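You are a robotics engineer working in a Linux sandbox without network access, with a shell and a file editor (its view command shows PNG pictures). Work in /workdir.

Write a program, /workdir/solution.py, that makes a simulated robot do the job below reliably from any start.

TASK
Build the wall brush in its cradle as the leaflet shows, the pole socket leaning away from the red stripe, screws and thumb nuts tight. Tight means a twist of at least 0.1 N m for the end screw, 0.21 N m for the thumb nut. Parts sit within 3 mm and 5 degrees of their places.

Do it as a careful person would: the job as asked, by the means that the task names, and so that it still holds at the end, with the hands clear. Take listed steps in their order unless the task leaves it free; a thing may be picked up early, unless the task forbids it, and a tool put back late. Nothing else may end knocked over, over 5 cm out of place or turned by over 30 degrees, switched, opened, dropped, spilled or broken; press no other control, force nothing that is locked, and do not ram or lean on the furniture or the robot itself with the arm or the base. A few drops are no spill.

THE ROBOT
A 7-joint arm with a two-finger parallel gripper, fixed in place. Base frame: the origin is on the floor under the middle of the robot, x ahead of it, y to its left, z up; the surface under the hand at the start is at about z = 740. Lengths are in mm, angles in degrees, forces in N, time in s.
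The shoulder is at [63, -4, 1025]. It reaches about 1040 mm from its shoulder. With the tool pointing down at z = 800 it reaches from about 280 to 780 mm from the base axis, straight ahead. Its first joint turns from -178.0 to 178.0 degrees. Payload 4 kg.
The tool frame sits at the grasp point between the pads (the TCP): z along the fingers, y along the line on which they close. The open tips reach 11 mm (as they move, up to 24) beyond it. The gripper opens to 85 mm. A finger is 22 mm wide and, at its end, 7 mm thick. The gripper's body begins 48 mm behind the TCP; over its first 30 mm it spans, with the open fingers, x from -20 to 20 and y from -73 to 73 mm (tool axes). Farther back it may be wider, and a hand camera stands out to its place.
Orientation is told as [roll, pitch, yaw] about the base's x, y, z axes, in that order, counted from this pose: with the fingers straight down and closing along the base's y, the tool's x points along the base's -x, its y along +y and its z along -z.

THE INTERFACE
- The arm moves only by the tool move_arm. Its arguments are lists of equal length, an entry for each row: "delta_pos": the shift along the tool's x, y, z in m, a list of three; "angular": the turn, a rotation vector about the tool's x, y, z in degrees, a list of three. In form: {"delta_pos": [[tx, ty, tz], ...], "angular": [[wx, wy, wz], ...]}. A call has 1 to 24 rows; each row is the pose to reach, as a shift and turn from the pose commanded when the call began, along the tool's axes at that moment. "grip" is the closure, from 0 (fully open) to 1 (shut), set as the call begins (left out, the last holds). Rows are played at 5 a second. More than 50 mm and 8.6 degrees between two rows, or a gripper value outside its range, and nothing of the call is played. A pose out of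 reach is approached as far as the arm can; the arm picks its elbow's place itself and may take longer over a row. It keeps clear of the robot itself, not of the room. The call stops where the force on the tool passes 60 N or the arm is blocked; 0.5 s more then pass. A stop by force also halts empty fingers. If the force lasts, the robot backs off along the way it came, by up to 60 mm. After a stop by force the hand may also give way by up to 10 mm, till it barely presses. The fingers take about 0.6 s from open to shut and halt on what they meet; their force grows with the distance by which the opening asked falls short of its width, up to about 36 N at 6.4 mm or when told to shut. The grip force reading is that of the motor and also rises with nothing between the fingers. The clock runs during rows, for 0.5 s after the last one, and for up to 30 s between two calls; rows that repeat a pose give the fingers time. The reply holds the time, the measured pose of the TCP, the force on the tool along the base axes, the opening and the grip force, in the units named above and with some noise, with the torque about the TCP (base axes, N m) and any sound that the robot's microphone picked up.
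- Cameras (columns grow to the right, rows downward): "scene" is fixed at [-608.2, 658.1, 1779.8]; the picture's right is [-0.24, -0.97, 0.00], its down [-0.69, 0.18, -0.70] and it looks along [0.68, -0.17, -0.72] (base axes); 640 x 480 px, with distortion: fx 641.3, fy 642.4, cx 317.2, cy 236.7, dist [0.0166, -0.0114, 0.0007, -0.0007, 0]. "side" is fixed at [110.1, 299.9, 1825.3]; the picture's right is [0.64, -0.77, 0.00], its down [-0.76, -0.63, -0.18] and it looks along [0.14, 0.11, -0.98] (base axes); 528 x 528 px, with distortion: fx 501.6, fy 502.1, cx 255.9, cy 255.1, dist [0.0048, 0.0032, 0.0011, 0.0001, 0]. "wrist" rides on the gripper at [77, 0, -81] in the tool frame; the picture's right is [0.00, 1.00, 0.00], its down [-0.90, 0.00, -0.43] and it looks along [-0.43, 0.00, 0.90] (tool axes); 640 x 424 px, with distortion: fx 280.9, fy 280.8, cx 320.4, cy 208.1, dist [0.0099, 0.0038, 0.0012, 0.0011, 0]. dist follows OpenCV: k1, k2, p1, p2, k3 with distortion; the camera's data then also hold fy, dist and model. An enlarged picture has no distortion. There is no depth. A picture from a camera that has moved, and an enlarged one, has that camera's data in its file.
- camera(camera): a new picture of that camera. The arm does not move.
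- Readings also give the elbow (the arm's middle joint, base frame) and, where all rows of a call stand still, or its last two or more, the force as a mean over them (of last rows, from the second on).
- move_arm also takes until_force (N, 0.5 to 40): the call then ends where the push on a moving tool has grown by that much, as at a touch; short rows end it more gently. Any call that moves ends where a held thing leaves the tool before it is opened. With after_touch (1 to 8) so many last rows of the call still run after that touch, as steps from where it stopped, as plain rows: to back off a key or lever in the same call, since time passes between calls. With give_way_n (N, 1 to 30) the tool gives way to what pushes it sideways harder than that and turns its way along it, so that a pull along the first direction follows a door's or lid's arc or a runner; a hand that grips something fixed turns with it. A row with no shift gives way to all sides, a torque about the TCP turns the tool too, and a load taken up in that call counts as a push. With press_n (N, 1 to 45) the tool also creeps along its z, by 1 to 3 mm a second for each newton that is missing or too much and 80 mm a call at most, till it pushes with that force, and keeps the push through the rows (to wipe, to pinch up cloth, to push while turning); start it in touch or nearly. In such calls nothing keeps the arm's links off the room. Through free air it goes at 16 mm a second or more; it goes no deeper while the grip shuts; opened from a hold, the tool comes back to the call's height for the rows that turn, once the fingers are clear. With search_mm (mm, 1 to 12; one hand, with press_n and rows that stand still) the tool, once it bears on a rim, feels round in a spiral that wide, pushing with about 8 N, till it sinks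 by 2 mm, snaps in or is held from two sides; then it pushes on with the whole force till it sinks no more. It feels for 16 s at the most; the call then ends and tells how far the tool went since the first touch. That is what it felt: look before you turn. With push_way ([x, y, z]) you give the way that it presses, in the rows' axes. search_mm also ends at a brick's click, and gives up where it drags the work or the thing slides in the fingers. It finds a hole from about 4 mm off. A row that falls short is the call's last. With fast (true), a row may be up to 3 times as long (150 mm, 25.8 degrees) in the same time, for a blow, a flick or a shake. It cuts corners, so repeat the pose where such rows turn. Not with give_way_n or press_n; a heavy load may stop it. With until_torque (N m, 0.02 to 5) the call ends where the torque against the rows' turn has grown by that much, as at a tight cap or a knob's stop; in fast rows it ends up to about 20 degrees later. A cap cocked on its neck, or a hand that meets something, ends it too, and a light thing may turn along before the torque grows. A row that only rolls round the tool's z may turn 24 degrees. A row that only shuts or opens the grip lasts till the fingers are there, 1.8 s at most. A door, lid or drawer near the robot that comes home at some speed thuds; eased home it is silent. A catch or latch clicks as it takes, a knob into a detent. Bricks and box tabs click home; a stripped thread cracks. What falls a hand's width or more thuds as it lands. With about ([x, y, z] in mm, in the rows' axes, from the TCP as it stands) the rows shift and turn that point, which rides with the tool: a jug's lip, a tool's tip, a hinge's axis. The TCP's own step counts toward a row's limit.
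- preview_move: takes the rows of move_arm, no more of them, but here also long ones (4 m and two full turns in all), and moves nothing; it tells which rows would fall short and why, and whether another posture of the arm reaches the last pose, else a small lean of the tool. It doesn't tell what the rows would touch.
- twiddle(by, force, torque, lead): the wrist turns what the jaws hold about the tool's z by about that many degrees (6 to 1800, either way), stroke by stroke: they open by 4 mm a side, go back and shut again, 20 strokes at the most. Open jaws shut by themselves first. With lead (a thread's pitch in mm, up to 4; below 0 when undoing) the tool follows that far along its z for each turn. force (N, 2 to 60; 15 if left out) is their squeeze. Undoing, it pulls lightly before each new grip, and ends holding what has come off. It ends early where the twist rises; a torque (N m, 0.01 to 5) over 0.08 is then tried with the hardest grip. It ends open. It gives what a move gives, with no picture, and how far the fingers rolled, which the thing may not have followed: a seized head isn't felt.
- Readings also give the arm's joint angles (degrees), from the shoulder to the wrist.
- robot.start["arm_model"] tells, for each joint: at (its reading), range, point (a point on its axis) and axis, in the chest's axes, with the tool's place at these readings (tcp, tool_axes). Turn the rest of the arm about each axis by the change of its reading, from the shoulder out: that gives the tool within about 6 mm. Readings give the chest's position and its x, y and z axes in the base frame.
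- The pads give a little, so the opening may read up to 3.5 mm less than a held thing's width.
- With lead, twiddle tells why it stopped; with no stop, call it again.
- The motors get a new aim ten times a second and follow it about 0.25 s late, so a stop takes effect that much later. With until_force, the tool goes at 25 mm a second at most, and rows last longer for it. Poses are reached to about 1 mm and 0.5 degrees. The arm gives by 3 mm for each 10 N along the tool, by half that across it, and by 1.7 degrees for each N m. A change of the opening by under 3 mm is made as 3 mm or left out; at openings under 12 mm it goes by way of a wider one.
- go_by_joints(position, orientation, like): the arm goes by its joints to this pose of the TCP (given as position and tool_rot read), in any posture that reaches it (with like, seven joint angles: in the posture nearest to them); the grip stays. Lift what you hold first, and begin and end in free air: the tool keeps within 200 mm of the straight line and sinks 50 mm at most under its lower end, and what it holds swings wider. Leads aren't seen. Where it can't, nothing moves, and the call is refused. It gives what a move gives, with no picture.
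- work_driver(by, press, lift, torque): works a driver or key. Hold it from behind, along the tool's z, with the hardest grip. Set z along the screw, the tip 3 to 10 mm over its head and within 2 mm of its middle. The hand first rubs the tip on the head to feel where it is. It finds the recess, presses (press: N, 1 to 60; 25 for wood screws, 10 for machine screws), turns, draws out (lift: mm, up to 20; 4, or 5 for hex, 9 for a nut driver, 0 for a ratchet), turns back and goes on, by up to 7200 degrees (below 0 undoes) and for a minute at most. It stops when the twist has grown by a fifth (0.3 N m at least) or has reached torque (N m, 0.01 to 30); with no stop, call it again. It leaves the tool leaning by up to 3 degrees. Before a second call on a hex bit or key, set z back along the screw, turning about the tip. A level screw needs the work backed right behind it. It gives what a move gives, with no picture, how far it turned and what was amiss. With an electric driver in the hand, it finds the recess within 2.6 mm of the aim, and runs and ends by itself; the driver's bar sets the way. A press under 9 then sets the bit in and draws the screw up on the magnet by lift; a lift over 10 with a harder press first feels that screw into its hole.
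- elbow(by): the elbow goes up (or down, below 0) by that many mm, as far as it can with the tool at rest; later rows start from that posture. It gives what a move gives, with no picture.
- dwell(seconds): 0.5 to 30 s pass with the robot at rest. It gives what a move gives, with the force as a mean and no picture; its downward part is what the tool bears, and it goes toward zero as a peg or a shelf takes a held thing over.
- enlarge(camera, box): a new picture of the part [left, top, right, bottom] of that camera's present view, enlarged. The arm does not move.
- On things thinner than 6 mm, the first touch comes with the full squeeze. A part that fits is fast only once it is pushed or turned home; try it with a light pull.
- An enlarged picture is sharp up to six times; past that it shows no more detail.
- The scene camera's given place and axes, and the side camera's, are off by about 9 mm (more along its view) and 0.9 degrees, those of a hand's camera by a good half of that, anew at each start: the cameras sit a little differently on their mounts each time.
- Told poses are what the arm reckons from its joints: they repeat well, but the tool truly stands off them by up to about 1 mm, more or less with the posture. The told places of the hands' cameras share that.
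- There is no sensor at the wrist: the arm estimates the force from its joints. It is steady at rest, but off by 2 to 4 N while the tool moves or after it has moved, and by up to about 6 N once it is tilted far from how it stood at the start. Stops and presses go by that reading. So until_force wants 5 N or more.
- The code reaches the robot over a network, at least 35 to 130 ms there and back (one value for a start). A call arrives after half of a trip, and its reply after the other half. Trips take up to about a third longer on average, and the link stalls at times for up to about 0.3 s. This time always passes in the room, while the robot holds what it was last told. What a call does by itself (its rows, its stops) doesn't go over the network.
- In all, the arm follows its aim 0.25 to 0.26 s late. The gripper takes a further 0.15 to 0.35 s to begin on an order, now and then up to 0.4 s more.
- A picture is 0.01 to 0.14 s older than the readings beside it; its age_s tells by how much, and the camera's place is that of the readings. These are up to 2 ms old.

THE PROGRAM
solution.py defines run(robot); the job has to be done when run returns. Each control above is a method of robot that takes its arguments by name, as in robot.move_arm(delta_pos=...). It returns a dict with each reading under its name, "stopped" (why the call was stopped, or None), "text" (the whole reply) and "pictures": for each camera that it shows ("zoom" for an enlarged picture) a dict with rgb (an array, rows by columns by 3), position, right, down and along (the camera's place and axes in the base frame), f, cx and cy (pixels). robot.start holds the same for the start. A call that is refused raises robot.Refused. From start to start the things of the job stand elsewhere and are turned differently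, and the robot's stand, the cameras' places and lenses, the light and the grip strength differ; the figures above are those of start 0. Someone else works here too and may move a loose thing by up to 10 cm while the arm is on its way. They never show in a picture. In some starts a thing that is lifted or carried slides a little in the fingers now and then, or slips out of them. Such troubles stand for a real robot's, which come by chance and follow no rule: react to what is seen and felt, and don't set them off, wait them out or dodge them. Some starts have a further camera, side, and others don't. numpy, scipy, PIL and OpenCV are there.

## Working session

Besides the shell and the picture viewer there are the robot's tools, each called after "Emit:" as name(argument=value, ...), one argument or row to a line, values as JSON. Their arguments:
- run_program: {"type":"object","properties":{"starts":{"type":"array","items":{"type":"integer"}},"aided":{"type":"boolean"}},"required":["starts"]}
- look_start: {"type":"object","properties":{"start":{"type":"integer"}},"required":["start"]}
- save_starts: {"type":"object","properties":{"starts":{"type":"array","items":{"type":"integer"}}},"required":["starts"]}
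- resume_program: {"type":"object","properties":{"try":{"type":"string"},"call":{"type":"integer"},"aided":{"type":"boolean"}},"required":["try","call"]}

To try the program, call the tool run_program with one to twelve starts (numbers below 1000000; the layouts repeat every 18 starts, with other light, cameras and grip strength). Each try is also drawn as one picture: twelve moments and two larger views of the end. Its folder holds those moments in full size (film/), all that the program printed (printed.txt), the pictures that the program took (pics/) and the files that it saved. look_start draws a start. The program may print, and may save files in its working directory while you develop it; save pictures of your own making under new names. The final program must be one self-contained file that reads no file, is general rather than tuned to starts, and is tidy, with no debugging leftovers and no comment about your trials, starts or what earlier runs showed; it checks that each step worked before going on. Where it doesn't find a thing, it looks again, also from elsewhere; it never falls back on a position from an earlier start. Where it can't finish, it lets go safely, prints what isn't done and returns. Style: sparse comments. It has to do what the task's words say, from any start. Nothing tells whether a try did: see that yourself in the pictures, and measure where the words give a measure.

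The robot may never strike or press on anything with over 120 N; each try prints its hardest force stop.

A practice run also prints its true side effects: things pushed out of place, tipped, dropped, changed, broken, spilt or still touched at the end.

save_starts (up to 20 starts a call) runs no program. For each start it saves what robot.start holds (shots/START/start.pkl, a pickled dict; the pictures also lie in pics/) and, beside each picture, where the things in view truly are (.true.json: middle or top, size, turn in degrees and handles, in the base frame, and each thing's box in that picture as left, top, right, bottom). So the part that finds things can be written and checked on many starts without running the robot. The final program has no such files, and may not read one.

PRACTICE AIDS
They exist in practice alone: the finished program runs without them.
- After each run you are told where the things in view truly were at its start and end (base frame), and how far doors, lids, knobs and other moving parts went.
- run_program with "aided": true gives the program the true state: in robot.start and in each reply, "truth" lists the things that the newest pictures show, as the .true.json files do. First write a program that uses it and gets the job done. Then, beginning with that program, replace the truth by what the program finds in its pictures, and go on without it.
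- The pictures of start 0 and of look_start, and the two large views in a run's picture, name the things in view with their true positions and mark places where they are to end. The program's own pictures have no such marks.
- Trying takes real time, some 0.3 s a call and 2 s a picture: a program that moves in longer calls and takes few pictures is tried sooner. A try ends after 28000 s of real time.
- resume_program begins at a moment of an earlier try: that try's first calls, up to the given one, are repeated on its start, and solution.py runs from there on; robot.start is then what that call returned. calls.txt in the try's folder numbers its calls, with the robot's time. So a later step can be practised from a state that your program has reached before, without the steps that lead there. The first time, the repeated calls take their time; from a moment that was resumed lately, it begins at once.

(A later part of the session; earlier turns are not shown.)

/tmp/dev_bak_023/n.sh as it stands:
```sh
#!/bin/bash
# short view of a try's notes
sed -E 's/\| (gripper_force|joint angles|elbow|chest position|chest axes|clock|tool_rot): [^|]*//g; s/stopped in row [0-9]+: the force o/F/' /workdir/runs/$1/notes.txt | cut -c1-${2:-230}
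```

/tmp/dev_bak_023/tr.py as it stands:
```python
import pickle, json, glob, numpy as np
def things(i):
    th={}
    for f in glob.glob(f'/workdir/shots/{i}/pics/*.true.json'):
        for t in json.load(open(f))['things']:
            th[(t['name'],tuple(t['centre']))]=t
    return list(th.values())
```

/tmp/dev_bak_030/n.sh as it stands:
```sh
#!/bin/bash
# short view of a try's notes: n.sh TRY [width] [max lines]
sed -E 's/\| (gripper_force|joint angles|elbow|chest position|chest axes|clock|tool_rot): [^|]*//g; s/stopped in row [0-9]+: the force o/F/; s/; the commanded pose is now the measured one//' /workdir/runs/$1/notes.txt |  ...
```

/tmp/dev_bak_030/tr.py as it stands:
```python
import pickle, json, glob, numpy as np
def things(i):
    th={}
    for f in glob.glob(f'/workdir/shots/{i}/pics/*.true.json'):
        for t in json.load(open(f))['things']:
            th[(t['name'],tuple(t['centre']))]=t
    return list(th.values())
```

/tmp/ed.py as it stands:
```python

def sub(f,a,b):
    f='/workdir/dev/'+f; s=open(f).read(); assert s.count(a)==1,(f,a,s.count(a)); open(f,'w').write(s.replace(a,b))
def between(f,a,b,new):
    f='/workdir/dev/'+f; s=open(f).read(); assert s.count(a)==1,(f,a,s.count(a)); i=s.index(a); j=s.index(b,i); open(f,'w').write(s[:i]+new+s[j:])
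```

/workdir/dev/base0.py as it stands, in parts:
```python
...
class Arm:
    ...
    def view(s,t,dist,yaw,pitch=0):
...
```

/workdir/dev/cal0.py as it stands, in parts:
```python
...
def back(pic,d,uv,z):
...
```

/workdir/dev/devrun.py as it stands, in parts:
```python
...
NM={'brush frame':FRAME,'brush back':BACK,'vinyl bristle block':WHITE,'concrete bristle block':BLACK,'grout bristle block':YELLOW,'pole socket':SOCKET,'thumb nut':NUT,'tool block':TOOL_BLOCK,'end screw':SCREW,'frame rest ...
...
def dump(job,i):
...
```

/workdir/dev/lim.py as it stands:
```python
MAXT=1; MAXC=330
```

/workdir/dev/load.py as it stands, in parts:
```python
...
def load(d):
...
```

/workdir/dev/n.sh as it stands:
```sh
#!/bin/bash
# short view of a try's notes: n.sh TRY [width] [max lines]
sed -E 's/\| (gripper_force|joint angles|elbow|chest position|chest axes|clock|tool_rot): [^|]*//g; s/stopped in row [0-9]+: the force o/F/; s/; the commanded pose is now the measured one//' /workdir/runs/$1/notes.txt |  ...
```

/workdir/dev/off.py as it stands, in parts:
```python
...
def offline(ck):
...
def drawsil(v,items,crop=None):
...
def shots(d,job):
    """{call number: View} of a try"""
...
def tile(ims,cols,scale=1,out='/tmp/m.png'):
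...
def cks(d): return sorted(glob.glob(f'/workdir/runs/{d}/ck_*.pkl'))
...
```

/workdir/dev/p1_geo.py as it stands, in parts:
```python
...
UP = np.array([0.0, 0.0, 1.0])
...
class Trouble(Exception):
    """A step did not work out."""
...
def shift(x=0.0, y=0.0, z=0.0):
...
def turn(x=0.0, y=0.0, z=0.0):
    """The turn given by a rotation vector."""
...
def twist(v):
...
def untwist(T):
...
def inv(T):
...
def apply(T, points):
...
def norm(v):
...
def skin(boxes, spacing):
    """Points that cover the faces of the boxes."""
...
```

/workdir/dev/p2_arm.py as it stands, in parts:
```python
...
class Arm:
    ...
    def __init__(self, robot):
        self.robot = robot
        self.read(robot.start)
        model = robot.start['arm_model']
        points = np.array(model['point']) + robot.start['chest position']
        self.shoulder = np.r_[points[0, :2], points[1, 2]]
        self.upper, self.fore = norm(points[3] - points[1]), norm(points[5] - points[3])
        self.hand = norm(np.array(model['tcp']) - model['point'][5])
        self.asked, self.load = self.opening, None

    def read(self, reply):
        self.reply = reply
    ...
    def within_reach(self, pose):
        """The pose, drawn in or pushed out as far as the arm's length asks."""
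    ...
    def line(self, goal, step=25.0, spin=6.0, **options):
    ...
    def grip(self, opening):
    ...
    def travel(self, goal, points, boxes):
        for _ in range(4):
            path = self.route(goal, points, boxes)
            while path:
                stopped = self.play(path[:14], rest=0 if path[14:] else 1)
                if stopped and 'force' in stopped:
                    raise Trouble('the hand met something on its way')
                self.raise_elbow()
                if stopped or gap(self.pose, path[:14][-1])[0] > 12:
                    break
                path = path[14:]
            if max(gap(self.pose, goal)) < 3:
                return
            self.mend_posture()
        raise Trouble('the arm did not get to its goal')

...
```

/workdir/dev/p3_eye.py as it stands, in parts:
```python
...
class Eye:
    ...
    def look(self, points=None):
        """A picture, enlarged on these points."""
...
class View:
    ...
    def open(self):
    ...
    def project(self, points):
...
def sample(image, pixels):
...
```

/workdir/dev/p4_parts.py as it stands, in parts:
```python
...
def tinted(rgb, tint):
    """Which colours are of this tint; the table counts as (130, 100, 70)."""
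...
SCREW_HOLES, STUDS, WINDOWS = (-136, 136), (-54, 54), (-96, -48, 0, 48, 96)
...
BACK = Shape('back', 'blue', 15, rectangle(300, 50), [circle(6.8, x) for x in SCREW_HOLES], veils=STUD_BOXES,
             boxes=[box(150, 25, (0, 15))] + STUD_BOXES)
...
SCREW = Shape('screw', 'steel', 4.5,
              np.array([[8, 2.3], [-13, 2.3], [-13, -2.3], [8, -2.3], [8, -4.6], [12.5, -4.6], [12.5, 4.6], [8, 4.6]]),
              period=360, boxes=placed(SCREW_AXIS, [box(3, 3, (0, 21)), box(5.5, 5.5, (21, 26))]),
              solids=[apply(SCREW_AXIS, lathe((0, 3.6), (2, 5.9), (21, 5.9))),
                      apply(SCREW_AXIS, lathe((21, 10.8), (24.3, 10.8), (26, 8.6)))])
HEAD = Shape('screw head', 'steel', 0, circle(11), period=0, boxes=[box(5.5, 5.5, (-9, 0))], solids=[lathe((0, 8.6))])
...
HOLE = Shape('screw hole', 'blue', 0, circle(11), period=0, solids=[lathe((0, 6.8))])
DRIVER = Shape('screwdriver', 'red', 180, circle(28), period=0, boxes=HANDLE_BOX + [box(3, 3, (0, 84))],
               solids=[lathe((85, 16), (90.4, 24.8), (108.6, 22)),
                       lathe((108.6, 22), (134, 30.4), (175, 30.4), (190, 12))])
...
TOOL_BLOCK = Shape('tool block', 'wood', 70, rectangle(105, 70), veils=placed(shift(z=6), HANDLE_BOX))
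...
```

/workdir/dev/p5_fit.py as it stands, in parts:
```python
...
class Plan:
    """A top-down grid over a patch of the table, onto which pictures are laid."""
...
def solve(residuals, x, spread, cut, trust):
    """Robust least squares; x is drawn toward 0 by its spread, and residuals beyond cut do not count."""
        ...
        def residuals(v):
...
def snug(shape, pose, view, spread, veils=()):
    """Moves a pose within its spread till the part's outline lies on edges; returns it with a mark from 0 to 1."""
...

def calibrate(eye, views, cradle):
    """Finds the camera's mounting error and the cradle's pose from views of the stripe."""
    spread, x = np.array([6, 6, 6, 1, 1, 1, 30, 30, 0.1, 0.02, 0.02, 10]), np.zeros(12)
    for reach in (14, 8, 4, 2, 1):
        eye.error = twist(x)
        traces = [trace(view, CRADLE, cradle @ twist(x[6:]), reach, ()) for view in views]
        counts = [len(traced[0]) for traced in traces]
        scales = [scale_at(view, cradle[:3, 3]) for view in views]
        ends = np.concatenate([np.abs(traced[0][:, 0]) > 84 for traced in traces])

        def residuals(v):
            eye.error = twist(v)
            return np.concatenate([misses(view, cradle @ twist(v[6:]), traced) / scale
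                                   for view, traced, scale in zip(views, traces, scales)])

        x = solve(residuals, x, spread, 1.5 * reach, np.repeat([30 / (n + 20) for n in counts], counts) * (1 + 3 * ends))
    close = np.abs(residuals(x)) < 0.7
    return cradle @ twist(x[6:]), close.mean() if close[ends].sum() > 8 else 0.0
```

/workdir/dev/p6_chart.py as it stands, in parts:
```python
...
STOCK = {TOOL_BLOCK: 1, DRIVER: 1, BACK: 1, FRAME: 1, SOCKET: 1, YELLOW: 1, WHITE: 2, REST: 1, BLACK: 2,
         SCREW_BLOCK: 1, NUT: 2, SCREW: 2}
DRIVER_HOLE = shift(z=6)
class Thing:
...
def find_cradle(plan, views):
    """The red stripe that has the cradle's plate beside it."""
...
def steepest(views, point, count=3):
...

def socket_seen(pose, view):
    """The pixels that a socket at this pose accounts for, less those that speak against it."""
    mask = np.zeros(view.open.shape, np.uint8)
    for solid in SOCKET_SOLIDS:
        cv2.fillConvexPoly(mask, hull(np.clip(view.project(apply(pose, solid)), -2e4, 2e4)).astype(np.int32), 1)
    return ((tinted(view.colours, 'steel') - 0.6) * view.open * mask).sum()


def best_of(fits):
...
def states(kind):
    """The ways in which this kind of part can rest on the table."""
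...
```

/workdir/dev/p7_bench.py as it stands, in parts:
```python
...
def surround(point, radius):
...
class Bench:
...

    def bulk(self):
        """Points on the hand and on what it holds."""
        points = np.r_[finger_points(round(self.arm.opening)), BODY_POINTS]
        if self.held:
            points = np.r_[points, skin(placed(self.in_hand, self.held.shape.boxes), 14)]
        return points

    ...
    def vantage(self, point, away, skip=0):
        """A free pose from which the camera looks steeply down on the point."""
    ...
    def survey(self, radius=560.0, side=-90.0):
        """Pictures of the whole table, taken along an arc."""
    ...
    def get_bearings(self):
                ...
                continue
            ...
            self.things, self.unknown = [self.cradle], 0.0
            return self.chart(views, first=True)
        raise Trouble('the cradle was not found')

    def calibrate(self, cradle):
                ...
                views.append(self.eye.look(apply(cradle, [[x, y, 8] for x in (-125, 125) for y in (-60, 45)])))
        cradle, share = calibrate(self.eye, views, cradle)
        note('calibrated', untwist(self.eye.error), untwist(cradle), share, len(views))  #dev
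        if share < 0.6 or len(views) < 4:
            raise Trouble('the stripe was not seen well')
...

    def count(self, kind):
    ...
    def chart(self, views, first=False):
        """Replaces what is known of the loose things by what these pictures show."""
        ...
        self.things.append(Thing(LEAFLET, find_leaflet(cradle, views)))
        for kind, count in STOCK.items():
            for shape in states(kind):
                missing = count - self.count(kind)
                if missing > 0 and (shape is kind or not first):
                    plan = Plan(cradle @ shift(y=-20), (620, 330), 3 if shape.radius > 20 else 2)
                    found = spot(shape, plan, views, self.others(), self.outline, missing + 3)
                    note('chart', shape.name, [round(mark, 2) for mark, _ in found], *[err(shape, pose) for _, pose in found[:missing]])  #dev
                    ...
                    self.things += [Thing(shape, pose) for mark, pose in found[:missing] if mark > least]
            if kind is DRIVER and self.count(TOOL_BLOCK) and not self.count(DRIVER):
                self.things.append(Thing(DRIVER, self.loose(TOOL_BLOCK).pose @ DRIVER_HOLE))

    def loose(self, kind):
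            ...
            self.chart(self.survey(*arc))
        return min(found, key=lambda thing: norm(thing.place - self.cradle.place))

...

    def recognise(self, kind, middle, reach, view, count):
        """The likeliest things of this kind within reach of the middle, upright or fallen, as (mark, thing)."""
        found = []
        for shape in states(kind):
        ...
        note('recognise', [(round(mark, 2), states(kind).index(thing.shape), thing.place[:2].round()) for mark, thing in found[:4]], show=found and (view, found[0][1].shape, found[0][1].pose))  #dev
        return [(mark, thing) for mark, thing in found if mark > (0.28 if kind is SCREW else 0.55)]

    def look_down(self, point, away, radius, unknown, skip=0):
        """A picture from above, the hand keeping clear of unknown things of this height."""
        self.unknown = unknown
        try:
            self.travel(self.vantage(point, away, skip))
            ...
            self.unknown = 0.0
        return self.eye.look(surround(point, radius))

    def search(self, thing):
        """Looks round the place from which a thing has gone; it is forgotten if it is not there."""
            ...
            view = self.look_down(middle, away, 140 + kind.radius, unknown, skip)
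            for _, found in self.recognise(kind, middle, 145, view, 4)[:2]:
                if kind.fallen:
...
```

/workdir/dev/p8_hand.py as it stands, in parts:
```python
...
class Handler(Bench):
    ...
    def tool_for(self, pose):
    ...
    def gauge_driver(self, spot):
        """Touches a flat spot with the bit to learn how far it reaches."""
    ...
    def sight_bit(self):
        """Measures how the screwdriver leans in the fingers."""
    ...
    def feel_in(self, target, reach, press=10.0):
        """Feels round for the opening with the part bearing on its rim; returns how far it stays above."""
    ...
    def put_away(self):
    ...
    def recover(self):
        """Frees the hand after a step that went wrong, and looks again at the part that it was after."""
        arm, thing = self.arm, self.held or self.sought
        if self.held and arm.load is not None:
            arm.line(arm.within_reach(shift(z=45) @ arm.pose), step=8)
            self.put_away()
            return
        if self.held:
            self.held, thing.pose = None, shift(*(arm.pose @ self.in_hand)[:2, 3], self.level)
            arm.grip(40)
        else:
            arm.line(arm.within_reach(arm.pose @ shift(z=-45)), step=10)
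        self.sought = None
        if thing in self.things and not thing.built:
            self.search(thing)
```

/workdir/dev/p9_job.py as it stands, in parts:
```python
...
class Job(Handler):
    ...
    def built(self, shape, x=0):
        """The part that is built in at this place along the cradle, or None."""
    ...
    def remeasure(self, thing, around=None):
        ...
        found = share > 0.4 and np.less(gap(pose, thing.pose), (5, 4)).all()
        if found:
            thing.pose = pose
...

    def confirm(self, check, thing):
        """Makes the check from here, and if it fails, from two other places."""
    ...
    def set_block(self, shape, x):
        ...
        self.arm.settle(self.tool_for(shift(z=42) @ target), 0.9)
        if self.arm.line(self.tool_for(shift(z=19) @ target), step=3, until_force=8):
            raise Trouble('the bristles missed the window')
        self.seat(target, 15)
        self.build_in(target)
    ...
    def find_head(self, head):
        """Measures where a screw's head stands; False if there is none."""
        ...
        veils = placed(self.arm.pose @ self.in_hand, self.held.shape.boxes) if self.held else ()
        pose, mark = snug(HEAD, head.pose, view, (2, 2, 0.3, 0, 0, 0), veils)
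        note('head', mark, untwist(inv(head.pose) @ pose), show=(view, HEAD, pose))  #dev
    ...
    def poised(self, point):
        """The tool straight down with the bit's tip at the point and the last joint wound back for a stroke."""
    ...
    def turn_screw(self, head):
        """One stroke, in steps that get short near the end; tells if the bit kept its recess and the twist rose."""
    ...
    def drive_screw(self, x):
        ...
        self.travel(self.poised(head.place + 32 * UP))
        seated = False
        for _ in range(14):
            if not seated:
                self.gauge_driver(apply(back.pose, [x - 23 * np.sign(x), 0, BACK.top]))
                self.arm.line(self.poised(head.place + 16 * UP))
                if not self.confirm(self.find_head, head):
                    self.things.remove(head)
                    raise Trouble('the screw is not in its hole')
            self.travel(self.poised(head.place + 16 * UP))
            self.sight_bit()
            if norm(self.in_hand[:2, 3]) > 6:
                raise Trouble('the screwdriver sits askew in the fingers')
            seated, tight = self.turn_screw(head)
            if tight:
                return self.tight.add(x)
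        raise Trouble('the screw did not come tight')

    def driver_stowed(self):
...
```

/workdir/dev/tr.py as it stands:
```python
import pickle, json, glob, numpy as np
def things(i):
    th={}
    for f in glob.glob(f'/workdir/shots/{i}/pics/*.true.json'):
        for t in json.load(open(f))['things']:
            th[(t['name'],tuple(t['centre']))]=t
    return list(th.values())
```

View /tmp/m.png

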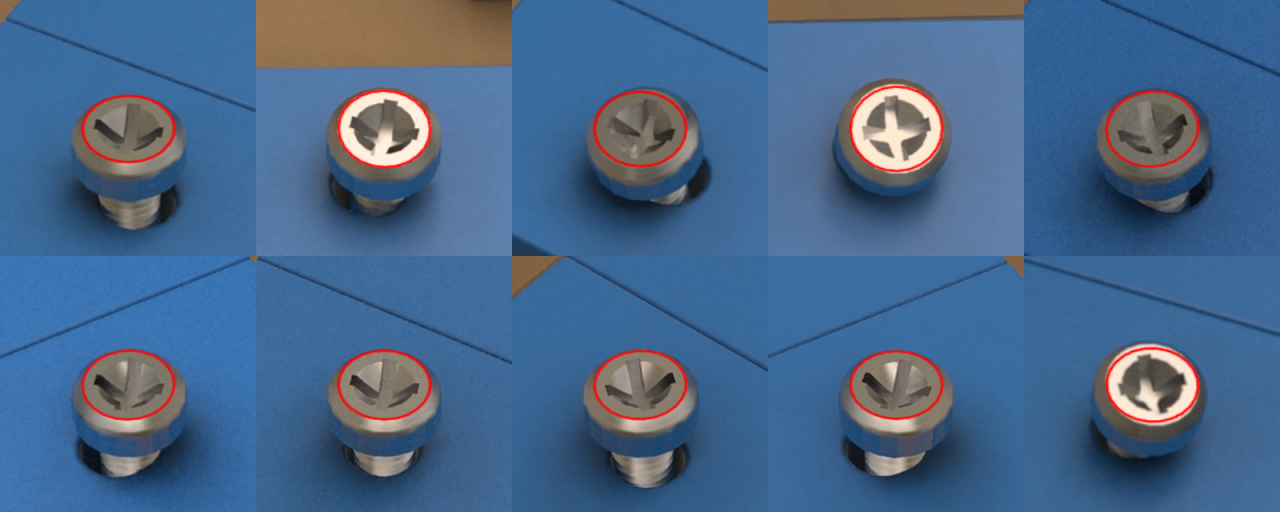

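```bash
cd /workdir; cat > /tmp/h4.py <<'E'
exec(open('/workdir/dev/off.py').read())
ims=[]
for d,ns in (('023_start38',(217,244,263,279)),('023_start42',(270,295,317,333))):
    job=offline(cks(d)[-1]); S=shots(d,job); back=job.built(BACK)
    for n in ns:
        v=S[n]; h=min((back.pose@shift(x,0,15) for x in SCREW_HOLES),key=lambda t:norm(t[:3,3]-v.tool[:3,3]))
        ims.append(drawsil(v,[(HOLE,h,(0,0,255))],crop=22))
tile(ims,4,1)
E
python3 /tmp/h4.py; dev/n.sh 023_start38 220 | sed -n '/the back/,/putting/p' | cut -c1-260
```

```text
195 == done the back 318.10 26
195 plan screw (16, 16, array([ 15. ,  -0. ,  27.1,  31.3,  -0. , 177.3]))
201 sight screw 0.89 [ 0.4  1.2  0.   0.  -0.   4.9] [true [-0.4 -0.2 -1.3] y117 t82]
204 pick screw 10.90 40.60 [ 0.4 -0.1  1.2] [-0.4 -0.1  0.2 -0.1 -0.   0.2]
206 outline 0.77 [-2.6  0.9  0.3  0.   1.1 -2.9] [true [-1.  -1.1 -0.5] y117 t81]
210 outline 0.85 [-0.4  0.2 -0.1 -0.   0.   0.8] [true [0.3 0.7 1.6] y158 t2]
213 lower screw Fn [ 0.3 -0.5  1.7] [ 5.8 -0.6  0.2 -0.1 -0.6 -0.1]
214 stopped stopped in row 2: it sank and bears again, or is held from two sides
214 feel clock: 358.9 | position: [352.3, 500.8, 827.9] | the tool went since the first touch: [-3.2, 0.5, -9.6] | stopped in row 2: it sank and bears again, or is held from two sides [ 0.9 -1.   2.3] [-3.9 -0.1  1.4  0.
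217 head 0.81 [-2.3  0.5 -0.1  0.   0.   0. ]
217 == done the screw at -136 mm 362.40 30
217 plan screw (31, 16, array([ 16.6,  -0. ,  27. ,  49.6,  -0. , 173. ]))
225 sight screw 0.85 [-1.8  0.   0.   0.  -0.   2.6] [true [-1.5  0.4 -1.3] y179 t82]
228 pick screw 10.90 40.90 [-0.1  0.2  0.5] [-0.6 -0.4  0.3 -0.2  0.3 -0.1]
230 outline 0.82 [-1.9  0.2  0.7 -0.   0.1  1.3] [true [-2.6 -0.9 -0.6] y-132 t80]
236 outline 0.70 [ 0.2  0.  -0.   0.  -0.3 -0. ] [true [ 0.4 -0.5  1.9] y-168 t2]
240 lower screw Fn [ 1.  -2.2  1.2] [ 5.3  0.6  0.4  0.2 -0.4 -0.4]
241 stopped stopped in row 2: it sank and bears again, or is held from two sides
241 feel clock: 415.6 | position: [548.4, 316.1, 831.3] | the tool went since the first touch: [-4.4, 0.3, -6.7] | stopped in row 2: it sank and bears again, or is held from two sides [ 1.4 -1.6  0.8] [-1.4 -2.8  2.3 -0.
244 head 0.82 [-1.9 -4.2 -0.2  0.   0.   0. ]
244 == done the screw at 136 mm 419.40 34
244 plan screwdriver (0, 16, array([  0.,   0., 154.,   0.,   0.,   0.]))
248 sight tool block 0.91 [-0.2 -0.3 -0.   0.   0.  -0. ] [true [-0.9  0.5  0. ] y-0 t0]
249 standing 0.56 [-3.2 -0.3  3.  -0.2  0.8  0. ] [true [-0.3  1.3 -3. ] y0 t1]
253 pick screwdriver 26.90 40.50 [-0.6 -0.7 -0.2] [-0.2  0.3 -0.8 -0.   0.2  0.2]
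255 handle 0.97 [-0.1 -0.4  0.5  0.  -0.   0. ]
256 bit 0.39 [ 1.5  0.4  0.   0.  -0.   1.7] tip [ -1.7  -0.  154.4] [true [-0.6 -1.3 -0.9] y0 t1]
261 handle 0.79 [ 1.8 -0.2 -4.4 -0.   0.  -0. ]
262 bit 0.75 [-0.3  0.1  0.   0.  -0.  -0.3] tip [ -3.3  -0.2 158.8] [true [-1.   2.5  3.9] y0 t1]
263 head 0.72 [ 3.9 -1.6 -0.   0.   0.   0. ]
268 work_driver {'by': 3600, 'press': 10, 'lift': 4, 'torque': 0.25} clock: 512.7 | position: [372.8, 494.0, 971.0] | contact_force: [0.4, -2.0, -1.3] | moment: [0.14, 0.03, 0.02] | gripper_width: 26.9 | turned: 705.0
269 work_driver {'by': 3600, 'press': 10, 'lift': 4, 'torque': 0.25} clock: 560.9 | position: [373.1, 494.4, 968.5] | contact_force: [-0.5, -0.6, -3.0] | moment: [0.04, -0.26, -0.06] | gripper_width: 26.9 | turned: 818.0
270 work_driver {'by': 3600, 'press': 10, 'lift': 4, 'torque': 0.25} clock: 587.7 | position: [372.9, 493.9, 962.8] | contact_force: [0.2, -1.0, 0.6] | moment: [0.24, 0.06, -0.1] | gripper_width: 26.9 | turned: 334.0 | s
272 handle 0.80 [-1.9  0.1  4.5 -0.  -0.  -0. ]
273 bit 0.73 [ 0.5 -0.5  0.  -0.   0.  -1.4] tip [ -1.9  -0.5 154.3] [true [-1.1  1.1 -0.7] y0 t1]
275 driven the twist has grown [-1.2 -0.2 -7.4] 1.49 [ -1.9  -0.5 154.3]
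275 == done tightening the screw at -136 mm 593.50 37
277 handle 0.76 [ 2.4 -0.3 -5.6 -0.   0.  -0. ]
278 bit 0.77 [-0.6  0.4  0.  -0.   0.   0.6] tip [ -3.8  -0.5 159.9] [true [0.3 2.8 5.1] y-0 t1]
279 head 0.74 [0.5 0.1 0.  0.  0.  0. ]
285 work_driver {'by': 3600, 'press': 10, 'lift': 4, 'torque': 0.25} clock: 659.4 | position: [564.3, 301.0, 970.3] | contact_force: [-0.3, -1.1, -0.9] | moment: [0.34, 0.03, 0.0] | gripper_width: 26.9 | turned: 716.0
286 work_driver {'by': 3600, 'press': 10, 'lift': 4, 'torque': 0.25} clock: 707.5 | position: [565.0, 302.8, 969.0] | contact_force: [-0.5, -1.8, -1.8] | moment: [0.38, -0.07, -0.18] | gripper_width: 26.9 | turned: 817.0
287 work_driver {'by': 3600, 'press': 10, 'lift': 4, 'torque': 0.25} clock: 732.1 | position: [566.5, 302.9, 962.8] | contact_force: [-0.2, 0.1, 0.0] | moment: [0.21, -0.2, -0.02] | gripper_width: 26.9 | turned: 308.0 | 
289 handle 0.88 [-1.3  0.3  2.8 -0.  -0.  -0. ]
290 bit 0.78 [ 0.4 -0.2  0.   0.  -0.  -0.2] tip [ -2.8  -0.5 157.2] [true [-1.3  2.4  2.6] y0 t1]
292 driven the twist has grown [  4.3  -0.3 -10.1] -1.36 [ -2.8  -0.5 157.2]
292 == done tightening the screw at 136 mm 738.10 39
297 handle 0.96 [-1.  -0.   2.5  0.  -0.   0. ]
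298 bit 0.49 [ 0.3 -0.1 -0.  -0.  -0.   0.5] tip [ -2.1  -0.5 154.7] [true [-1.5 -0.2 -0.1] y0 t0]
299 sight tool block 0.96 [ 0.2 -0.3 -0.   0.   0.  -0.1] [true [-1.2  0.4  0. ] y-0 t0]
303 lower screwdriver None [-0.2  0.9  4.8] [-0.3 -0.6 -0.1  0.   0.3 -0.2]
306 sight tool block 0.90 [-0.5  0.1 -0.   0.   0.   0. ] [true [-1.  -0.1  0. ] y-0 t0]
307 standing 0.56 [-3.9 -0.8  3.6 -0.1  1.6  0. ] [true [-0.3  0.3 -3.5] y0 t0]
307 == done putting the screwdriver back 764.50 40
```

View /tmp/m.png

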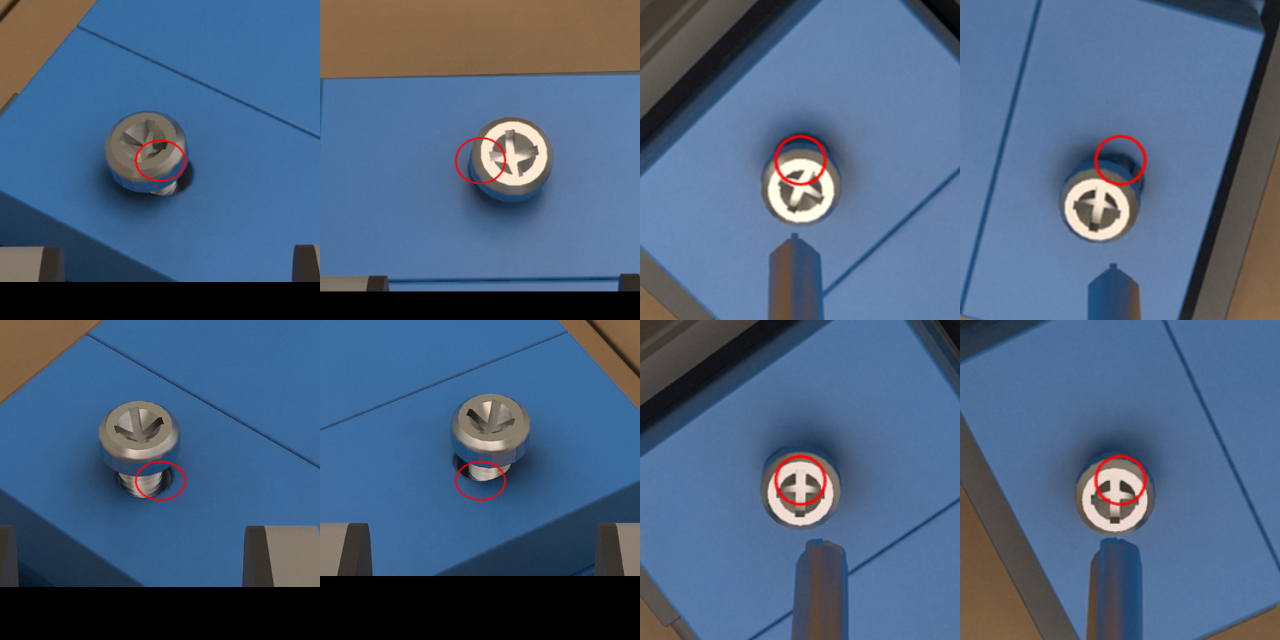

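```bash
cd /workdir; cat > /tmp/e2.py <<'E'
exec(open('/tmp/ed.py').read())
between('p9_job.py',"        seated = False\n        for _ in range(14):","        raise Trouble('the screw did not come tight')","""        seated = False
        for _ in range(16):
            if not seated:
                self.gauge_driver(apply(back.pose, [x - 23 * np.sign(x), 0, BACK.top]))
            self.arm.line(self.poised(head.place + 18 * UP))
            self.sight_bit()
            if norm(self.in_hand[:2, 3]) > 8:
                raise Trouble('the screwdriver sits askew in the fingers')
            if not self.find_head(head):
                if not self.confirm(self.find_head, head):
                    self.things.remove(head)
                    raise Trouble('the screw is not in its hole')
                self.travel(self.poised(head.place + 18 * UP))
            seated, tight = self.turn_screw(head)
            if tight:
                return self.tight.add(x)
""")
sub('p9_job.py',"snug(HEAD, head.pose, view, (2, 2, 0.3, 0, 0, 0), veils)","snug(HEAD, head.pose, view, (3, 3, 0, 0, 0, 0), veils)")
E
python3 /tmp/e2.py
cat > /tmp/c3.py <<'E'
exec(open('/workdir/dev/off.py').read())
import sys,re
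def note(*a,show=None): pass
def err(*a): return ''
D={}
for d in sorted(os.listdir('/workdir/runs')):
    if not (d[:3] in('019','020','021','023') and os.path.exists(f'/workdir/runs/{d}/notes.txt')): continue
    c=[(int(l.split()[0]),int(l.split()[-1])) for l in open(f'/workdir/runs/{d}/notes.txt') if ' calibrated' in l]
    if not c or not os.path.exists(f'/workdir/runs/{d}/moves.txt'): continue
    n,k=c[0]
    ck=[c for c in cks(d) if pickle.load(open(c,'rb'))['things']][0]
    job=offline(ck); S=shots(d,job)
    ns=[m for m in S.files if m<=n]; cal=[S[m] for m in ns[-k:]]; sur=[S[m] for m in ns[-k-7:-k]]
    job.eye.error=np.eye(4); arm=job.arm
    plan=Plan(shift(*arm.shoulder[:2],740)@turn(z=job.middle-90)@shift(y=560),(600,380),3)
    c0=find_cradle(plan,sur); t=time.time(); c,share=calibrate(job.eye,cal,c0)
    print(d,round(share,2),untwist(inv(c)@c0)[[0,1,5]],untwist(job.eye.error),untwist(c)[[0,1,5]],round(time.time()-t,1),flush=True)
E
python3 /tmp/c3.py
```

```text
020_start19 1.0 [ 2.  -2.  -0.6] [0.9 2.6 2.1 0.4 0.2 0.5] [399.3 399.5 -45. ] 0.3
020_start20 1.0 [-1.6 -8.5 -1.1] [ 7.7  1.8 -4.5 -0.3  0.5 -0.5] [470.4 399.1 -45. ] 0.4
020_start21 1.0 [-0.3  0.5  0.5] [-1.8  1.5 -5.2  0.1 -0.1  0. ] [470.7 399.3 -45. ] 0.4
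020_start23 1.0 [ 5.8  3.8 -1.7] [ 0.9 -3.7  1.2  0.4 -0.5 -0.4] [469.8 470.2 -45. ] 0.2
020_start24 1.0 [-13.8   3.6   0.2] [-5.5  4.7 12.3 -0.6  0.  -0.2] [363.8 435.2 -45. ] 0.2
020_start25 1.0 [-1.  -9.7 -0.9] [ 4.3 -3.3 -7.6 -0.4  0.5 -0.4] [469.6 328.7 -45. ] 0.2
020_start26 1.0 [-4.4 -3.3  0.6] [-1.4  0.7  0.7 -0.5  0.5 -0.2] [363.5 435.2 -45. ] 0.2
020_start27 0.98 [-3.9 -4.1  0.5] [ 1.5  4.4  0.6 -0.   0.4 -0.4] [435.3 434.9 -45. ] 0.2
023_start37 1.0 [-3.9  7.3  0.1] [-6.6  0.1 -2.9 -0.  -0.1  0.1] [399.4 399.5 -45. ] 0.2
023_start38 1.0 [ 7.2 -2.7  0.4] [ 0.6 -1.  -1.4  0.3  0.2  0.4] [470.3 399.5 -45. ] 0.2
023_start39 1.0 [-3.6 -8.2  0.6] [ 7.1 -0.5  7.  -0.4 -0.1 -0.2] [470.  399.4 -45.1] 0.2
023_start41 1.0 [-0.6  0.7  1.6] [-2.4  1.  -1.8  0.2  0.2  0. ] [469.6 470.3 -45.1] 0.2
023_start42 1.0 [ 1.5 -3.8  0.3] [ 1.7 -2.6  7.  -0.2  0.2  0.1] [363.5 434.9 -45. ] 0.2
023_start45 0.98 [-8.8  4.   0.2] [-2.7 -0.1  3.  -0.4 -0.2 -0.1] [434.3 434.5 -44.9] 0.2
023_start48 0.99 [3.6 3.1 0.1] [ -1.    2.4 -11.5   0.2  -0.2  -0. ] [434.  364.2 -44.9] 0.3
023_start49 0.97 [-8.3 -8.9  0.3] [ 3.6  2.5  3.6 -0.2  0.4 -0.1] [470.3 329.6 -44.9] 0.2
023_start51 1.0 [ 3.   4.4 -0.4] [-2.5 -0.  -9.   0.2 -0.1  0.9] [469.8 399.5 -45. ] 0.2
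023_start52 1.0 [-1.2 -2.2 -1.7] [-2.   0.5 -4.3 -0.   0.7  0.1] [329.  470.5 -45. ] 0.3
023_start54 0.99 [ 7.3  2.3 -2. ] [-1.6 -1.6 -2.6  0.5  0.2  0.1] [328.6 470.5 -45. ] 0.3
023_start61 0.99 [-4.6 -4.7 -0.2] [ 5.1  1.8  0.  -0.  -0.2  0.2] [471.5 329.4 -45. ] 0.3
```

```bash
cd /workdir; cat > /tmp/e3.py <<'E'
exec(open('/tmp/ed.py').read())
between('p5_fit.py',"def calibrate(eye, views, cradle):","    for reach in (14, 8, 4, 2, 1):",'''def calibrate(eye, views, cradle, guess):
    """Fits the stripe in the views; returns the camera's mounting error with the cradle's pose, and a mark."""
    spread, x = np.array([6, 6, 6, 1, 1, 1, 30, 30, 0.1, 0.02, 0.02, 10]), guess
''')
sub('p5_fit.py',"""        x = solve(residuals, x, spread, 1.5 * reach, np.repeat([30 / (n + 20) for n in counts], counts) * (1 + 3 * ends))
    close = np.abs(residuals(x)) < 0.7
    return cradle @ twist(x[6:]), close.mean() if close[ends].sum() > 8 else 0.0""","""        trust = np.repeat([30 / (count + 20) for count in counts], counts) * (1 + 3 * ends)
        x = solve(residuals, x, spread, 1.5 * reach, trust)
    close = np.abs(residuals(x)) < 0.7
    return (twist(x), cradle @ twist(x[6:])), close.sum() * (close[ends].sum() > 8), close.mean()""")
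E
python3 /tmp/e3.py
sed -i 's/^    c0=find_cradle.*$/    c0=find_cradle(plan,sur); rnd=np.random.default_rng(0); R=[calibrate(job.eye,cal,c0,rnd.normal(0,1,12)*[3,3,4,.3,.3,0,5,5,0,0,0,.5]) for i in range(12)]/; s/^    print(d,round(share.*$/    b=max(R,key=lambda r:r[1]); print(d,b[1],round(b[2],2),untwist(b[0][0]),[f"{r[1]}:{r[2]:.2f}:{gap(r[0][0],b[0][0])[0]:.1f}" for r in R if gap(r[0][0],b[0][0])[0]>.4],flush=True)/' /tmp/c3.py; python3 /tmp/c3.py
```

```text
020_start19 880 1.0 [0.9 2.6 2.1 0.4 0.2 0.5] []
020_start20 853 1.0 [ 7.7  1.8 -4.5 -0.3  0.5 -0.5] []
020_start21 880 1.0 [-1.8  1.5 -5.2  0.1 -0.1  0. ] []
020_start23 769 1.0 [ 0.9 -3.7  1.2  0.4 -0.5 -0.4] []
020_start24 820 1.0 [-5.5  4.7 12.3 -0.6  0.  -0.2] []
020_start25 880 1.0 [ 4.3 -3.3 -7.6 -0.4  0.5 -0.4] []
020_start26 870 1.0 [-1.4  0.7  0.7 -0.5  0.5 -0.2] []
020_start27 622 0.98 [ 1.5  4.4  0.6 -0.   0.4 -0.4] []
023_start37 880 1.0 [-6.6  0.1 -2.9 -0.  -0.1  0.1] []
023_start38 880 1.0 [ 0.6 -1.  -1.4  0.3  0.2  0.4] []
023_start39 880 1.0 [ 7.1 -0.5  7.  -0.4 -0.1 -0.2] []
023_start41 770 1.0 [-2.4  1.  -1.8  0.2  0.2  0. ] []
023_start42 819 1.0 [ 1.7 -2.6  7.  -0.2  0.2  0.1] []
023_start45 624 0.98 [-2.7 -0.2  2.9 -0.4 -0.2 -0.1] ['420:0.75:4.7', '358:0.76:8.3', '429:0.76:4.4', '367:0.79:7.9', '551:0.94:0.5']
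023_start48 868 0.99 [ -1.    2.4 -11.5   0.2  -0.2  -0. ] []
023_start49 828 0.97 [ 3.6  2.5  3.6 -0.2  0.4 -0.1] []
023_start51 869 1.0 [-2.5 -0.  -9.   0.2 -0.1  0.9] []
023_start52 880 1.0 [-2.   0.5 -4.3 -0.   0.7  0.1] []
023_start54 647 0.99 [-1.6 -1.6 -2.6  0.5  0.2  0.1] []
023_start61 850 0.99 [ 5.1  1.8  0.  -0.  -0.2  0.2] []
```

```bash
cd /workdir; cat > /tmp/e4.py <<'E'
exec(open('/tmp/ed.py').read())
between('p5_fit.py',"def calibrate(eye, views, cradle, guess):","    for reach in (14, 8, 4, 2, 1):",'''def fit_stripe(eye, views, cradle, x):
    """From the guess x, finds the camera's mounting error and the cradle's pose; returns them with a mark."""
    spread = np.array([6, 6, 6, 1, 1, 1, 30, 30, 0.1, 0.02, 0.02, 10])
''')
sub('p5_fit.py',"    return (twist(x), cradle @ twist(x[6:])), close.sum() * (close[ends].sum() > 8), close.mean()","    return (twist(x), cradle @ twist(x[6:])), close.mean() if close[ends].sum() > 8 else 0.0")
sub('p7_bench.py',"""        cradle, share = calibrate(self.eye, views, cradle)
""","""        guesses = np.random.default_rng(0).normal(0, [3, 3, 4, 0.3, 0.3, 0, 5, 5, 0, 0, 0, 0.5], (12, 12))
        (self.eye.error, cradle), share = best_of(fit_stripe(self.eye, views, cradle, guess) for guess in guesses)
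""")
sub('p7_bench.py',"if share < 0.6 or len(views) < 4:","if share < 0.88 or len(views) < 4:")
E
python3 /tmp/e4.py; cat dev/lay.py; nproc
cat > /tmp/c4.py <<'E'
exec(open('/workdir/dev/off.py').read())
import sys,re
def note(*a,show=None): pass
def err(*a): return ''
for d in sorted(os.listdir('/workdir/runs')):
    if not (d[:3] in('019','020','021','023') and os.path.exists(f'/workdir/runs/{d}/notes.txt')): continue
    c=[(int(l.split()[0]),int(l.split()[-1])) for l in open(f'/workdir/runs/{d}/notes.txt') if ' calibrated' in l]
    if not c or not os.path.exists(f'/workdir/runs/{d}/moves.txt'): continue
    n,k=c[0]
    ck=[c for c in cks(d) if pickle.load(open(c,'rb'))['things']][0]
    job=offline(ck); S=shots(d,job)
    ns=[m for m in S.files if m<=n]; cal=[S[m] for m in ns[-k:]]; sur=[S[m] for m in ns[-k-7:-k]]
    guesses = np.random.default_rng(0).normal(0, [3, 3, 4, 0.3, 0.3, 0, 5, 5, 0, 0, 0, 0.5], (4, 12))
    (e,c),s=best_of(fit_stripe(job.eye,cal,job.cradle.pose,g) for g in guesses)
    pickle.dump(dict(ck=ck,error=e,cradle=c,sur=ns[-k-7:-k],cal=ns[-k:]),open(f'/tmp/cal_{d}.pkl','wb')); print(d,round(s,2),end='; ')
E
python3 /tmp/c4.py
```

```text
# synthetic jobs from the saved starts (planning tests only)
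exec(open('/workdir/dev/off.py').read())
from tr import things as true_things
STRIPE=[(304,446),(375,375),(456,380),(430,375),(445,375),(445,446),(370,426),(445,304),(339,410),(386,441),(375,446),(304,446),(410,340),(447,287),(410,340),(445,375),(303,437),(430,199)]
def layout(i,rng=None,jig=0):
    s=pickle.load(open(f'/workdir/shots/{i}/start.pkl','rb')); r=R0(); r.start=s; job=Job(r)
    rng=rng or np.random.default_rng(i)
    C=shift(*STRIPE[i],740)@turn(z=-90 if i==17 else -45)@shift(y=34)
    job.cradle=Thing(CRADLE,C,True); job.unknown=0; job.things=[job.cradle,Thing(LEAFLET,C@shift(-40,228))]
    job.outline=apply(C,[[560,-200,0],[560,450,0],[-560,450,0],[-560,-200,0]])[:,:2]
    T=true_things(i); names=[t['name'] for t in T]
    for t in T:
        sh=NM.get(t['name'])
        if sh in(None,LEAFLET,DRIVER): continue
        P=shift(*t['centre'][:2],740)@turn(z=rng.uniform(0,360) if sh is SCREW else t['yaw'])
        if sh is SOCKET: P=P@shift(y=-15)
        if sh is FRAME: P=shift(z=12)@P
        job.things.append(Thing(sh,P))
    if 'screw block' not in names: job.things.append(Thing(SCREW_BLOCK,C@shift(250,-34)))
    if 'tool block' not in names:
        for k in range(200):
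            P=C@shift(rng.uniform(340,420),rng.uniform(-130,0))@turn(z=rng.uniform(60,120))
            for t in T:
                if t['name']=='cross screwdriver': P[:2,3]=t['centre'][:2]
            if norm((P[:3,3]-job.arm.shoulder)[:2])<660 and distance(apply(P,skin(TOOL_BLOCK.boxes,20)),boxes_of(job.things)).min()>15: break
        job.things.append(Thing(TOOL_BLOCK,P))
    job.things.append(Thing(DRIVER,[t for t in job.things if t.shape is TOOL_BLOCK][0].pose@shift(z=6)))
    if jig:
      for t in job.things:
        if t.shape in (SCREW,NUT,SOCKET,WHITE,BLACK,YELLOW):
          for k in range(50):
            P=shift(*rng.uniform(-jig,jig,2))@t.pose@turn(z=rng.uniform(0,360))
            c=apply(P,skin(t.shape.boxes,12))
            if distance(c,boxes_of(job.others(t))).min()>20 and inset(job.outline,c).min()>0 and 245<norm((P[:3,3]-job.arm.shoulder)[:2])<860: t.pose=P; break
    return job
def assemble(job):
    F=job.cradle.pose@shift(z=LEDGE); xs={WHITE:[-96,96],BLACK:[-48,48],YELLOW:[0]}
    for t in job.things:
        if t.shape is FRAME: t.pose,t.built=F,True
        if t.shape is BACK: t.pose,t.built=F@shift(z=12),True
        if t.shape in xs: t.pose,t.built=F@shift(xs[t.shape].pop(),0,-26),True
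if __name__=='__main__':
  for i in range(18):
    job=layout(i); C=inv(job.cradle.pose)
    print(i,int(norm((job.cradle.place-job.arm.shoulder)[:2])),[(t.shape.name[:6],*apply(C,t.place)[:2].astype(int).tolist()) for t in job.things if t.shape in(SCREW,NUT,SOCKET,TOOL_BLOCK)],set(t['tilt'] for t in true_things(i) if t['name']=='end screw'))
2
020_start19 1.0; 020_start20 1.0; 020_start21 1.0; 020_start23 1.0; 020_start24 1.0; 020_start25 1.0; 020_start26 1.0; 020_start27 0.98; 023_start37 1.0; 023_start38 1.0; 023_start39 1.0; 023_start41 1.0; 023_start42 1.0; 023_start45 0.97; 023_start48 0.99; 023_start49 0.96; 023_start51 1.0; 023_start52 1.0; 023_start54 0.99; 023_start61 0.99; 
```

```bash
cd /workdir; cat > /tmp/c5.py <<'E'
exec(open('/workdir/dev/off.py').read())
from tr import things as true_things
import sys,re
def note(*a,show=None):
    if a[0]=='chart': M[a[1]]=a[2]
def err(*a): return ''
for f in sorted(glob.glob('/tmp/cal_*.pkl')):
    d=f[9:-4]
    if sys.argv[1:] and not any(a in d for a in sys.argv[1:]): continue
    c=pickle.load(open(f,'rb')); job=offline(c['ck']); job.eye.error=c['error']; job.cradle.pose=c['cradle']; job.level=740
    S=shots(d,job); M={}; job.things=[job.cradle]; job.held=None; t0=time.time(); job.chart([S[n] for n in c['sur']],first=True)
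    T=true_things(int(d.split('start')[1])%18); bad=[]
    for k,cnt in STOCK.items():
        mine=[t for t in job.things if t.shape is k]; tr=[t for t in T if NM.get(t['name']) is k]
        if len(mine)<cnt: bad.append(f'missing {k.name} {M.get(k.name)}')
        for t in tr:
            e=min([norm((apply(m.pose,np.mean([skin(k.boxes,50).min(0),skin(k.boxes,50).max(0)],0))-t['centre'])[:2]) for m in mine] or [0])
            if e>5: bad.append(f'{k.name} off {e:.0f} {M.get(k.name)}')
    print(d,round(time.time()-t0),'tb',M['tool block'][:2],'screw',M['screw'][:4],'nut',M['thumb nut'][:3],'sock',M['socket'][:2],bad,flush=True)
E
python3 /tmp/c5.py
```

```text
020_start19 9 tb [0.81, 0.34] screw [0.47, 0.47, 0.24, 0.22] nut [0.83, 0.81, 0.15] sock [0.87, 0.45] []
020_start20 8 tb [0.81, 0.37] screw [0.52, 0.34, 0.21, 0.21] nut [0.84, 0.74, 0.14] sock [0.86, 0.45] []
020_start21 8 tb [0.74, 0.26] screw [0.37, 0.29, 0.23, 0.22] nut [0.79, 0.74, 0.14] sock [0.8, 0.47] []
020_start23 8 tb [0.8, 0.21] screw [0.33, 0.25, 0.23, 0.22] nut [0.77, 0.77, 0.14] sock [0.82, 0.47] []
020_start24 8 tb [0.76, 0.3] screw [0.4, 0.34, 0.19, 0.18] nut [0.82, 0.79, 0.14] sock [0.87, 0.46] []
020_start25 8 tb [0.82, 0.28] screw [0.41, 0.27, 0.21, 0.21] nut [0.83, 0.75, 0.15] sock [0.86, 0.44] []
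020_start26 8 tb [0.8, 0.52] screw [0.49, 0.29, 0.21, 0.21] nut [0.84, 0.77, 0.17] sock [0.86, 0.48] []
020_start27 8 tb [0.71, 0.29] screw [0.43, 0.39, 0.21, 0.21] nut [0.83, 0.76, 0.16] sock [0.86, 0.47] []
023_start37 8 tb [0.83, 0.36] screw [0.34, 0.34, 0.21, 0.21] nut [0.82, 0.73, 0.15] sock [0.83, 0.41] []
023_start38 8 tb [0.79, 0.39] screw [0.51, 0.31, 0.21, 0.21] nut [0.82, 0.77, 0.16] sock [0.85, 0.43] []
023_start39 8 tb [0.78, 0.43] screw [0.38, 0.24, 0.21, 0.19] nut [0.79, 0.72, 0.16] sock [0.74, 0.46] []
023_start41 8 tb [0.79, 0.27] screw [0.41, 0.31, 0.2, 0.19] nut [0.8, 0.8, 0.19] sock [0.85, 0.47] []
023_start42 8 tb [0.82, 0.3] screw [0.39, 0.27, 0.21, 0.2] nut [0.83, 0.81, 0.17] sock [0.87, 0.46] []
023_start45 8 tb [0.73, 0.29] screw [0.56, 0.42, 0.23, 0.22] nut [0.81, 0.81, 0.22] sock [0.85, 0.47] []
023_start48 8 tb [0.73, 0.36] screw [0.33, 0.32, 0.2, 0.2] nut [0.74, 0.72, 0.14] sock [0.82, 0.45] []
023_start49 8 tb [0.72, 0.37] screw [0.33, 0.33, 0.21, 0.21] nut [0.64, 0.62, 0.15] sock [0.84, 0.45] []
023_start51 8 tb [0.77, 0.31] screw [0.56, 0.49, 0.2, 0.2] nut [0.8, 0.79, 0.15] sock [0.88, 0.44] []
023_start52 8 tb [0.76, 0.19] screw [0.4, 0.37, 0.22, 0.21] nut [0.78, 0.76, 0.18] sock [0.89, 0.47] []
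023_start54 8 tb [0.78, 0.33] screw [0.25, 0.24, 0.22, 0.21] nut [0.81, 0.79, 0.22] sock [0.85, 0.43] []
023_start61 8 tb [0.7, 0.25] screw [0.47, 0.36, 0.21, 0.21] nut [0.76, 0.7, 0.15] sock [0.85, 0.45] []
```

```bash
cd /workdir; cat > /tmp/e5.py <<'E'
exec(open('/tmp/ed.py').read())
sub('p2_arm.py',"self.asked, self.load = self.opening, None\n\n    def read","self.asked, self.load, self.bumped = self.opening, None, False\n\n    def read")
sub('p2_arm.py',"""                    raise Trouble('the hand met something on its way')""","""                    self.bumped = True
                    raise Trouble('the hand met something on its way')""")
sub('p6_chart.py',"def socket_seen(pose, view):",'''def handle_missing(hole, views):
    """Whether the views show that no screwdriver stands in this hole."""
    handle = apply(hole, [[0, 0, z] for z in (95, 110, 125, 140)])
    red = [tinted(sample(view.colours, view.project(handle)), 'red').mean() for view in steepest(views, handle[2])]
    return bool(red) and np.mean(red) < 0.5


def socket_seen(pose, view):''')
between('p7_bench.py',"        for kind, count in STOCK.items():","            for shape in states(kind):","""        for kind, count in STOCK.items():
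            if kind is DRIVER and self.count(TOOL_BLOCK) and not self.count(DRIVER):
                hole = self.loose(TOOL_BLOCK).pose @ DRIVER_HOLE
                if first or not handle_missing(hole, views):
                    self.things.append(Thing(DRIVER, hole))
""")
between('p7_bench.py',"            if kind is DRIVER and self.count(TOOL_BLOCK) and not self.count(DRIVER):\n                self.things.append(Thing(DRIVER, self.loose","        return min(found, key=lambda thing: norm(thing.place",'''
    def chart_anew(self, reason):
        arc = next(self.arcs, None)
        if not arc:
            raise Trouble(reason)
        with self.wary(200):
            self.chart(self.survey(*arc))

    def loose(self, kind):
        """The nearest thing of this kind that is not built in yet."""
        while not (found := [thing for thing in self.things if thing.shape.kind is kind and not thing.built]):
            self.chart_anew(f'no {kind.name} was found')
''')
sub('p7_bench.py',"    def bulk(self):",'''    @contextlib.contextmanager
    def wary(self, height):
        """Keeps the hand clear of unknown things of this height."""
        before, self.unknown = self.unknown, height
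        try:
            yield
        finally:
            self.unknown = before

    def bulk(self):''')
between('p7_bench.py',"        self.unknown = unknown\n        try:","        return self.eye.look(surround(point, radius))","""        with self.wary(unknown):
            self.travel(self.vantage(point, away, skip))
""")
sub('p7_bench.py',"            return self.chart(views, first=True)\n","            self.chart(views, first=True)\n            return self.loose(DRIVER)\n")
sub('p8_hand.py',"""        arm, thing = self.arm, self.held or self.sought
        if self.held and arm.load is not None:
            arm.line(arm.within_reach(shift(z=45) @ arm.pose), step=8)
            self.put_away()
            return
        if self.held:
            self.held, thing.pose = None, shift(*(arm.pose @ self.in_hand)[:2, 3], self.level)
            arm.grip(40)
        else:
            arm.line(arm.within_reach(arm.pose @ shift(z=-45)), step=10)
        self.sought = None
        if thing in self.things and not thing.built:
            self.search(thing)""","""        arm, thing, self.sought = self.arm, self.held or self.sought, None
        if self.held and arm.load is None:
            self.held, thing.pose = None, shift(*(arm.pose @ self.in_hand)[:2, 3], self.level)
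            arm.grip(40)
        else:
            arm.line(arm.within_reach(shift(z=45) @ arm.pose if self.held else arm.pose @ shift(z=-45)), step=8)
        if arm.bumped and self.cradle:
            arm.bumped = False
            self.chart_anew('the way is barred')
        if self.held:
            self.put_away()
        elif thing in self.things and not thing.built:
            self.search(thing)""")
sub('p9_job.py',"""        if self.arm.line(self.tool_for(shift(z=19) @ target), step=3, until_force=8):
            raise Trouble('the bristles missed the window')
""","""        if self.arm.line(self.tool_for(shift(z=19) @ target), step=3, until_force=8) and self.feel_in(target, 6) > 24:
            raise Trouble('the bristles missed the window')
""")
between('p7_bench.py',"    def recognise(self, kind, middle, reach, view, count):","        found = []",'''    def recognise(self, kind, middle, reach, view, count, least):
        """The things of this kind within reach of the middle, upright or fallen, that get the least mark or more."""
''')
sub('p7_bench.py',"return [(mark, thing) for mark, thing in found if mark > (0.28 if kind is SCREW else 0.55)]","return [thing for mark, thing in found if mark > least]")
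between('p7_bench.py',"            for _, found in self.recognise(kind, middle, 145, view, 4)[:2]:","                if found:","""            for found in self.recognise(kind, middle, 145, view, 4, 0.28 if kind is SCREW else 0.55)[:2]:
                if kind.fallen or kind is SCREW:
                    radius = found.shape.radius
                    near = self.look_down(found.place, 190 + 1.5 * radius, 20 + 1.7 * radius, 50)
                    found = next(iter(self.recognise(kind, found.place, 25, near, 1, 0.53)), None)
""")
E
python3 /tmp/e5.py; python3 dev/build.py dev "putting the screwdriver back" runs/028_start54/ck_0285_12.pkl dev/lim.py && echo BUILD_OK
```

```text
BUILD_OK
```

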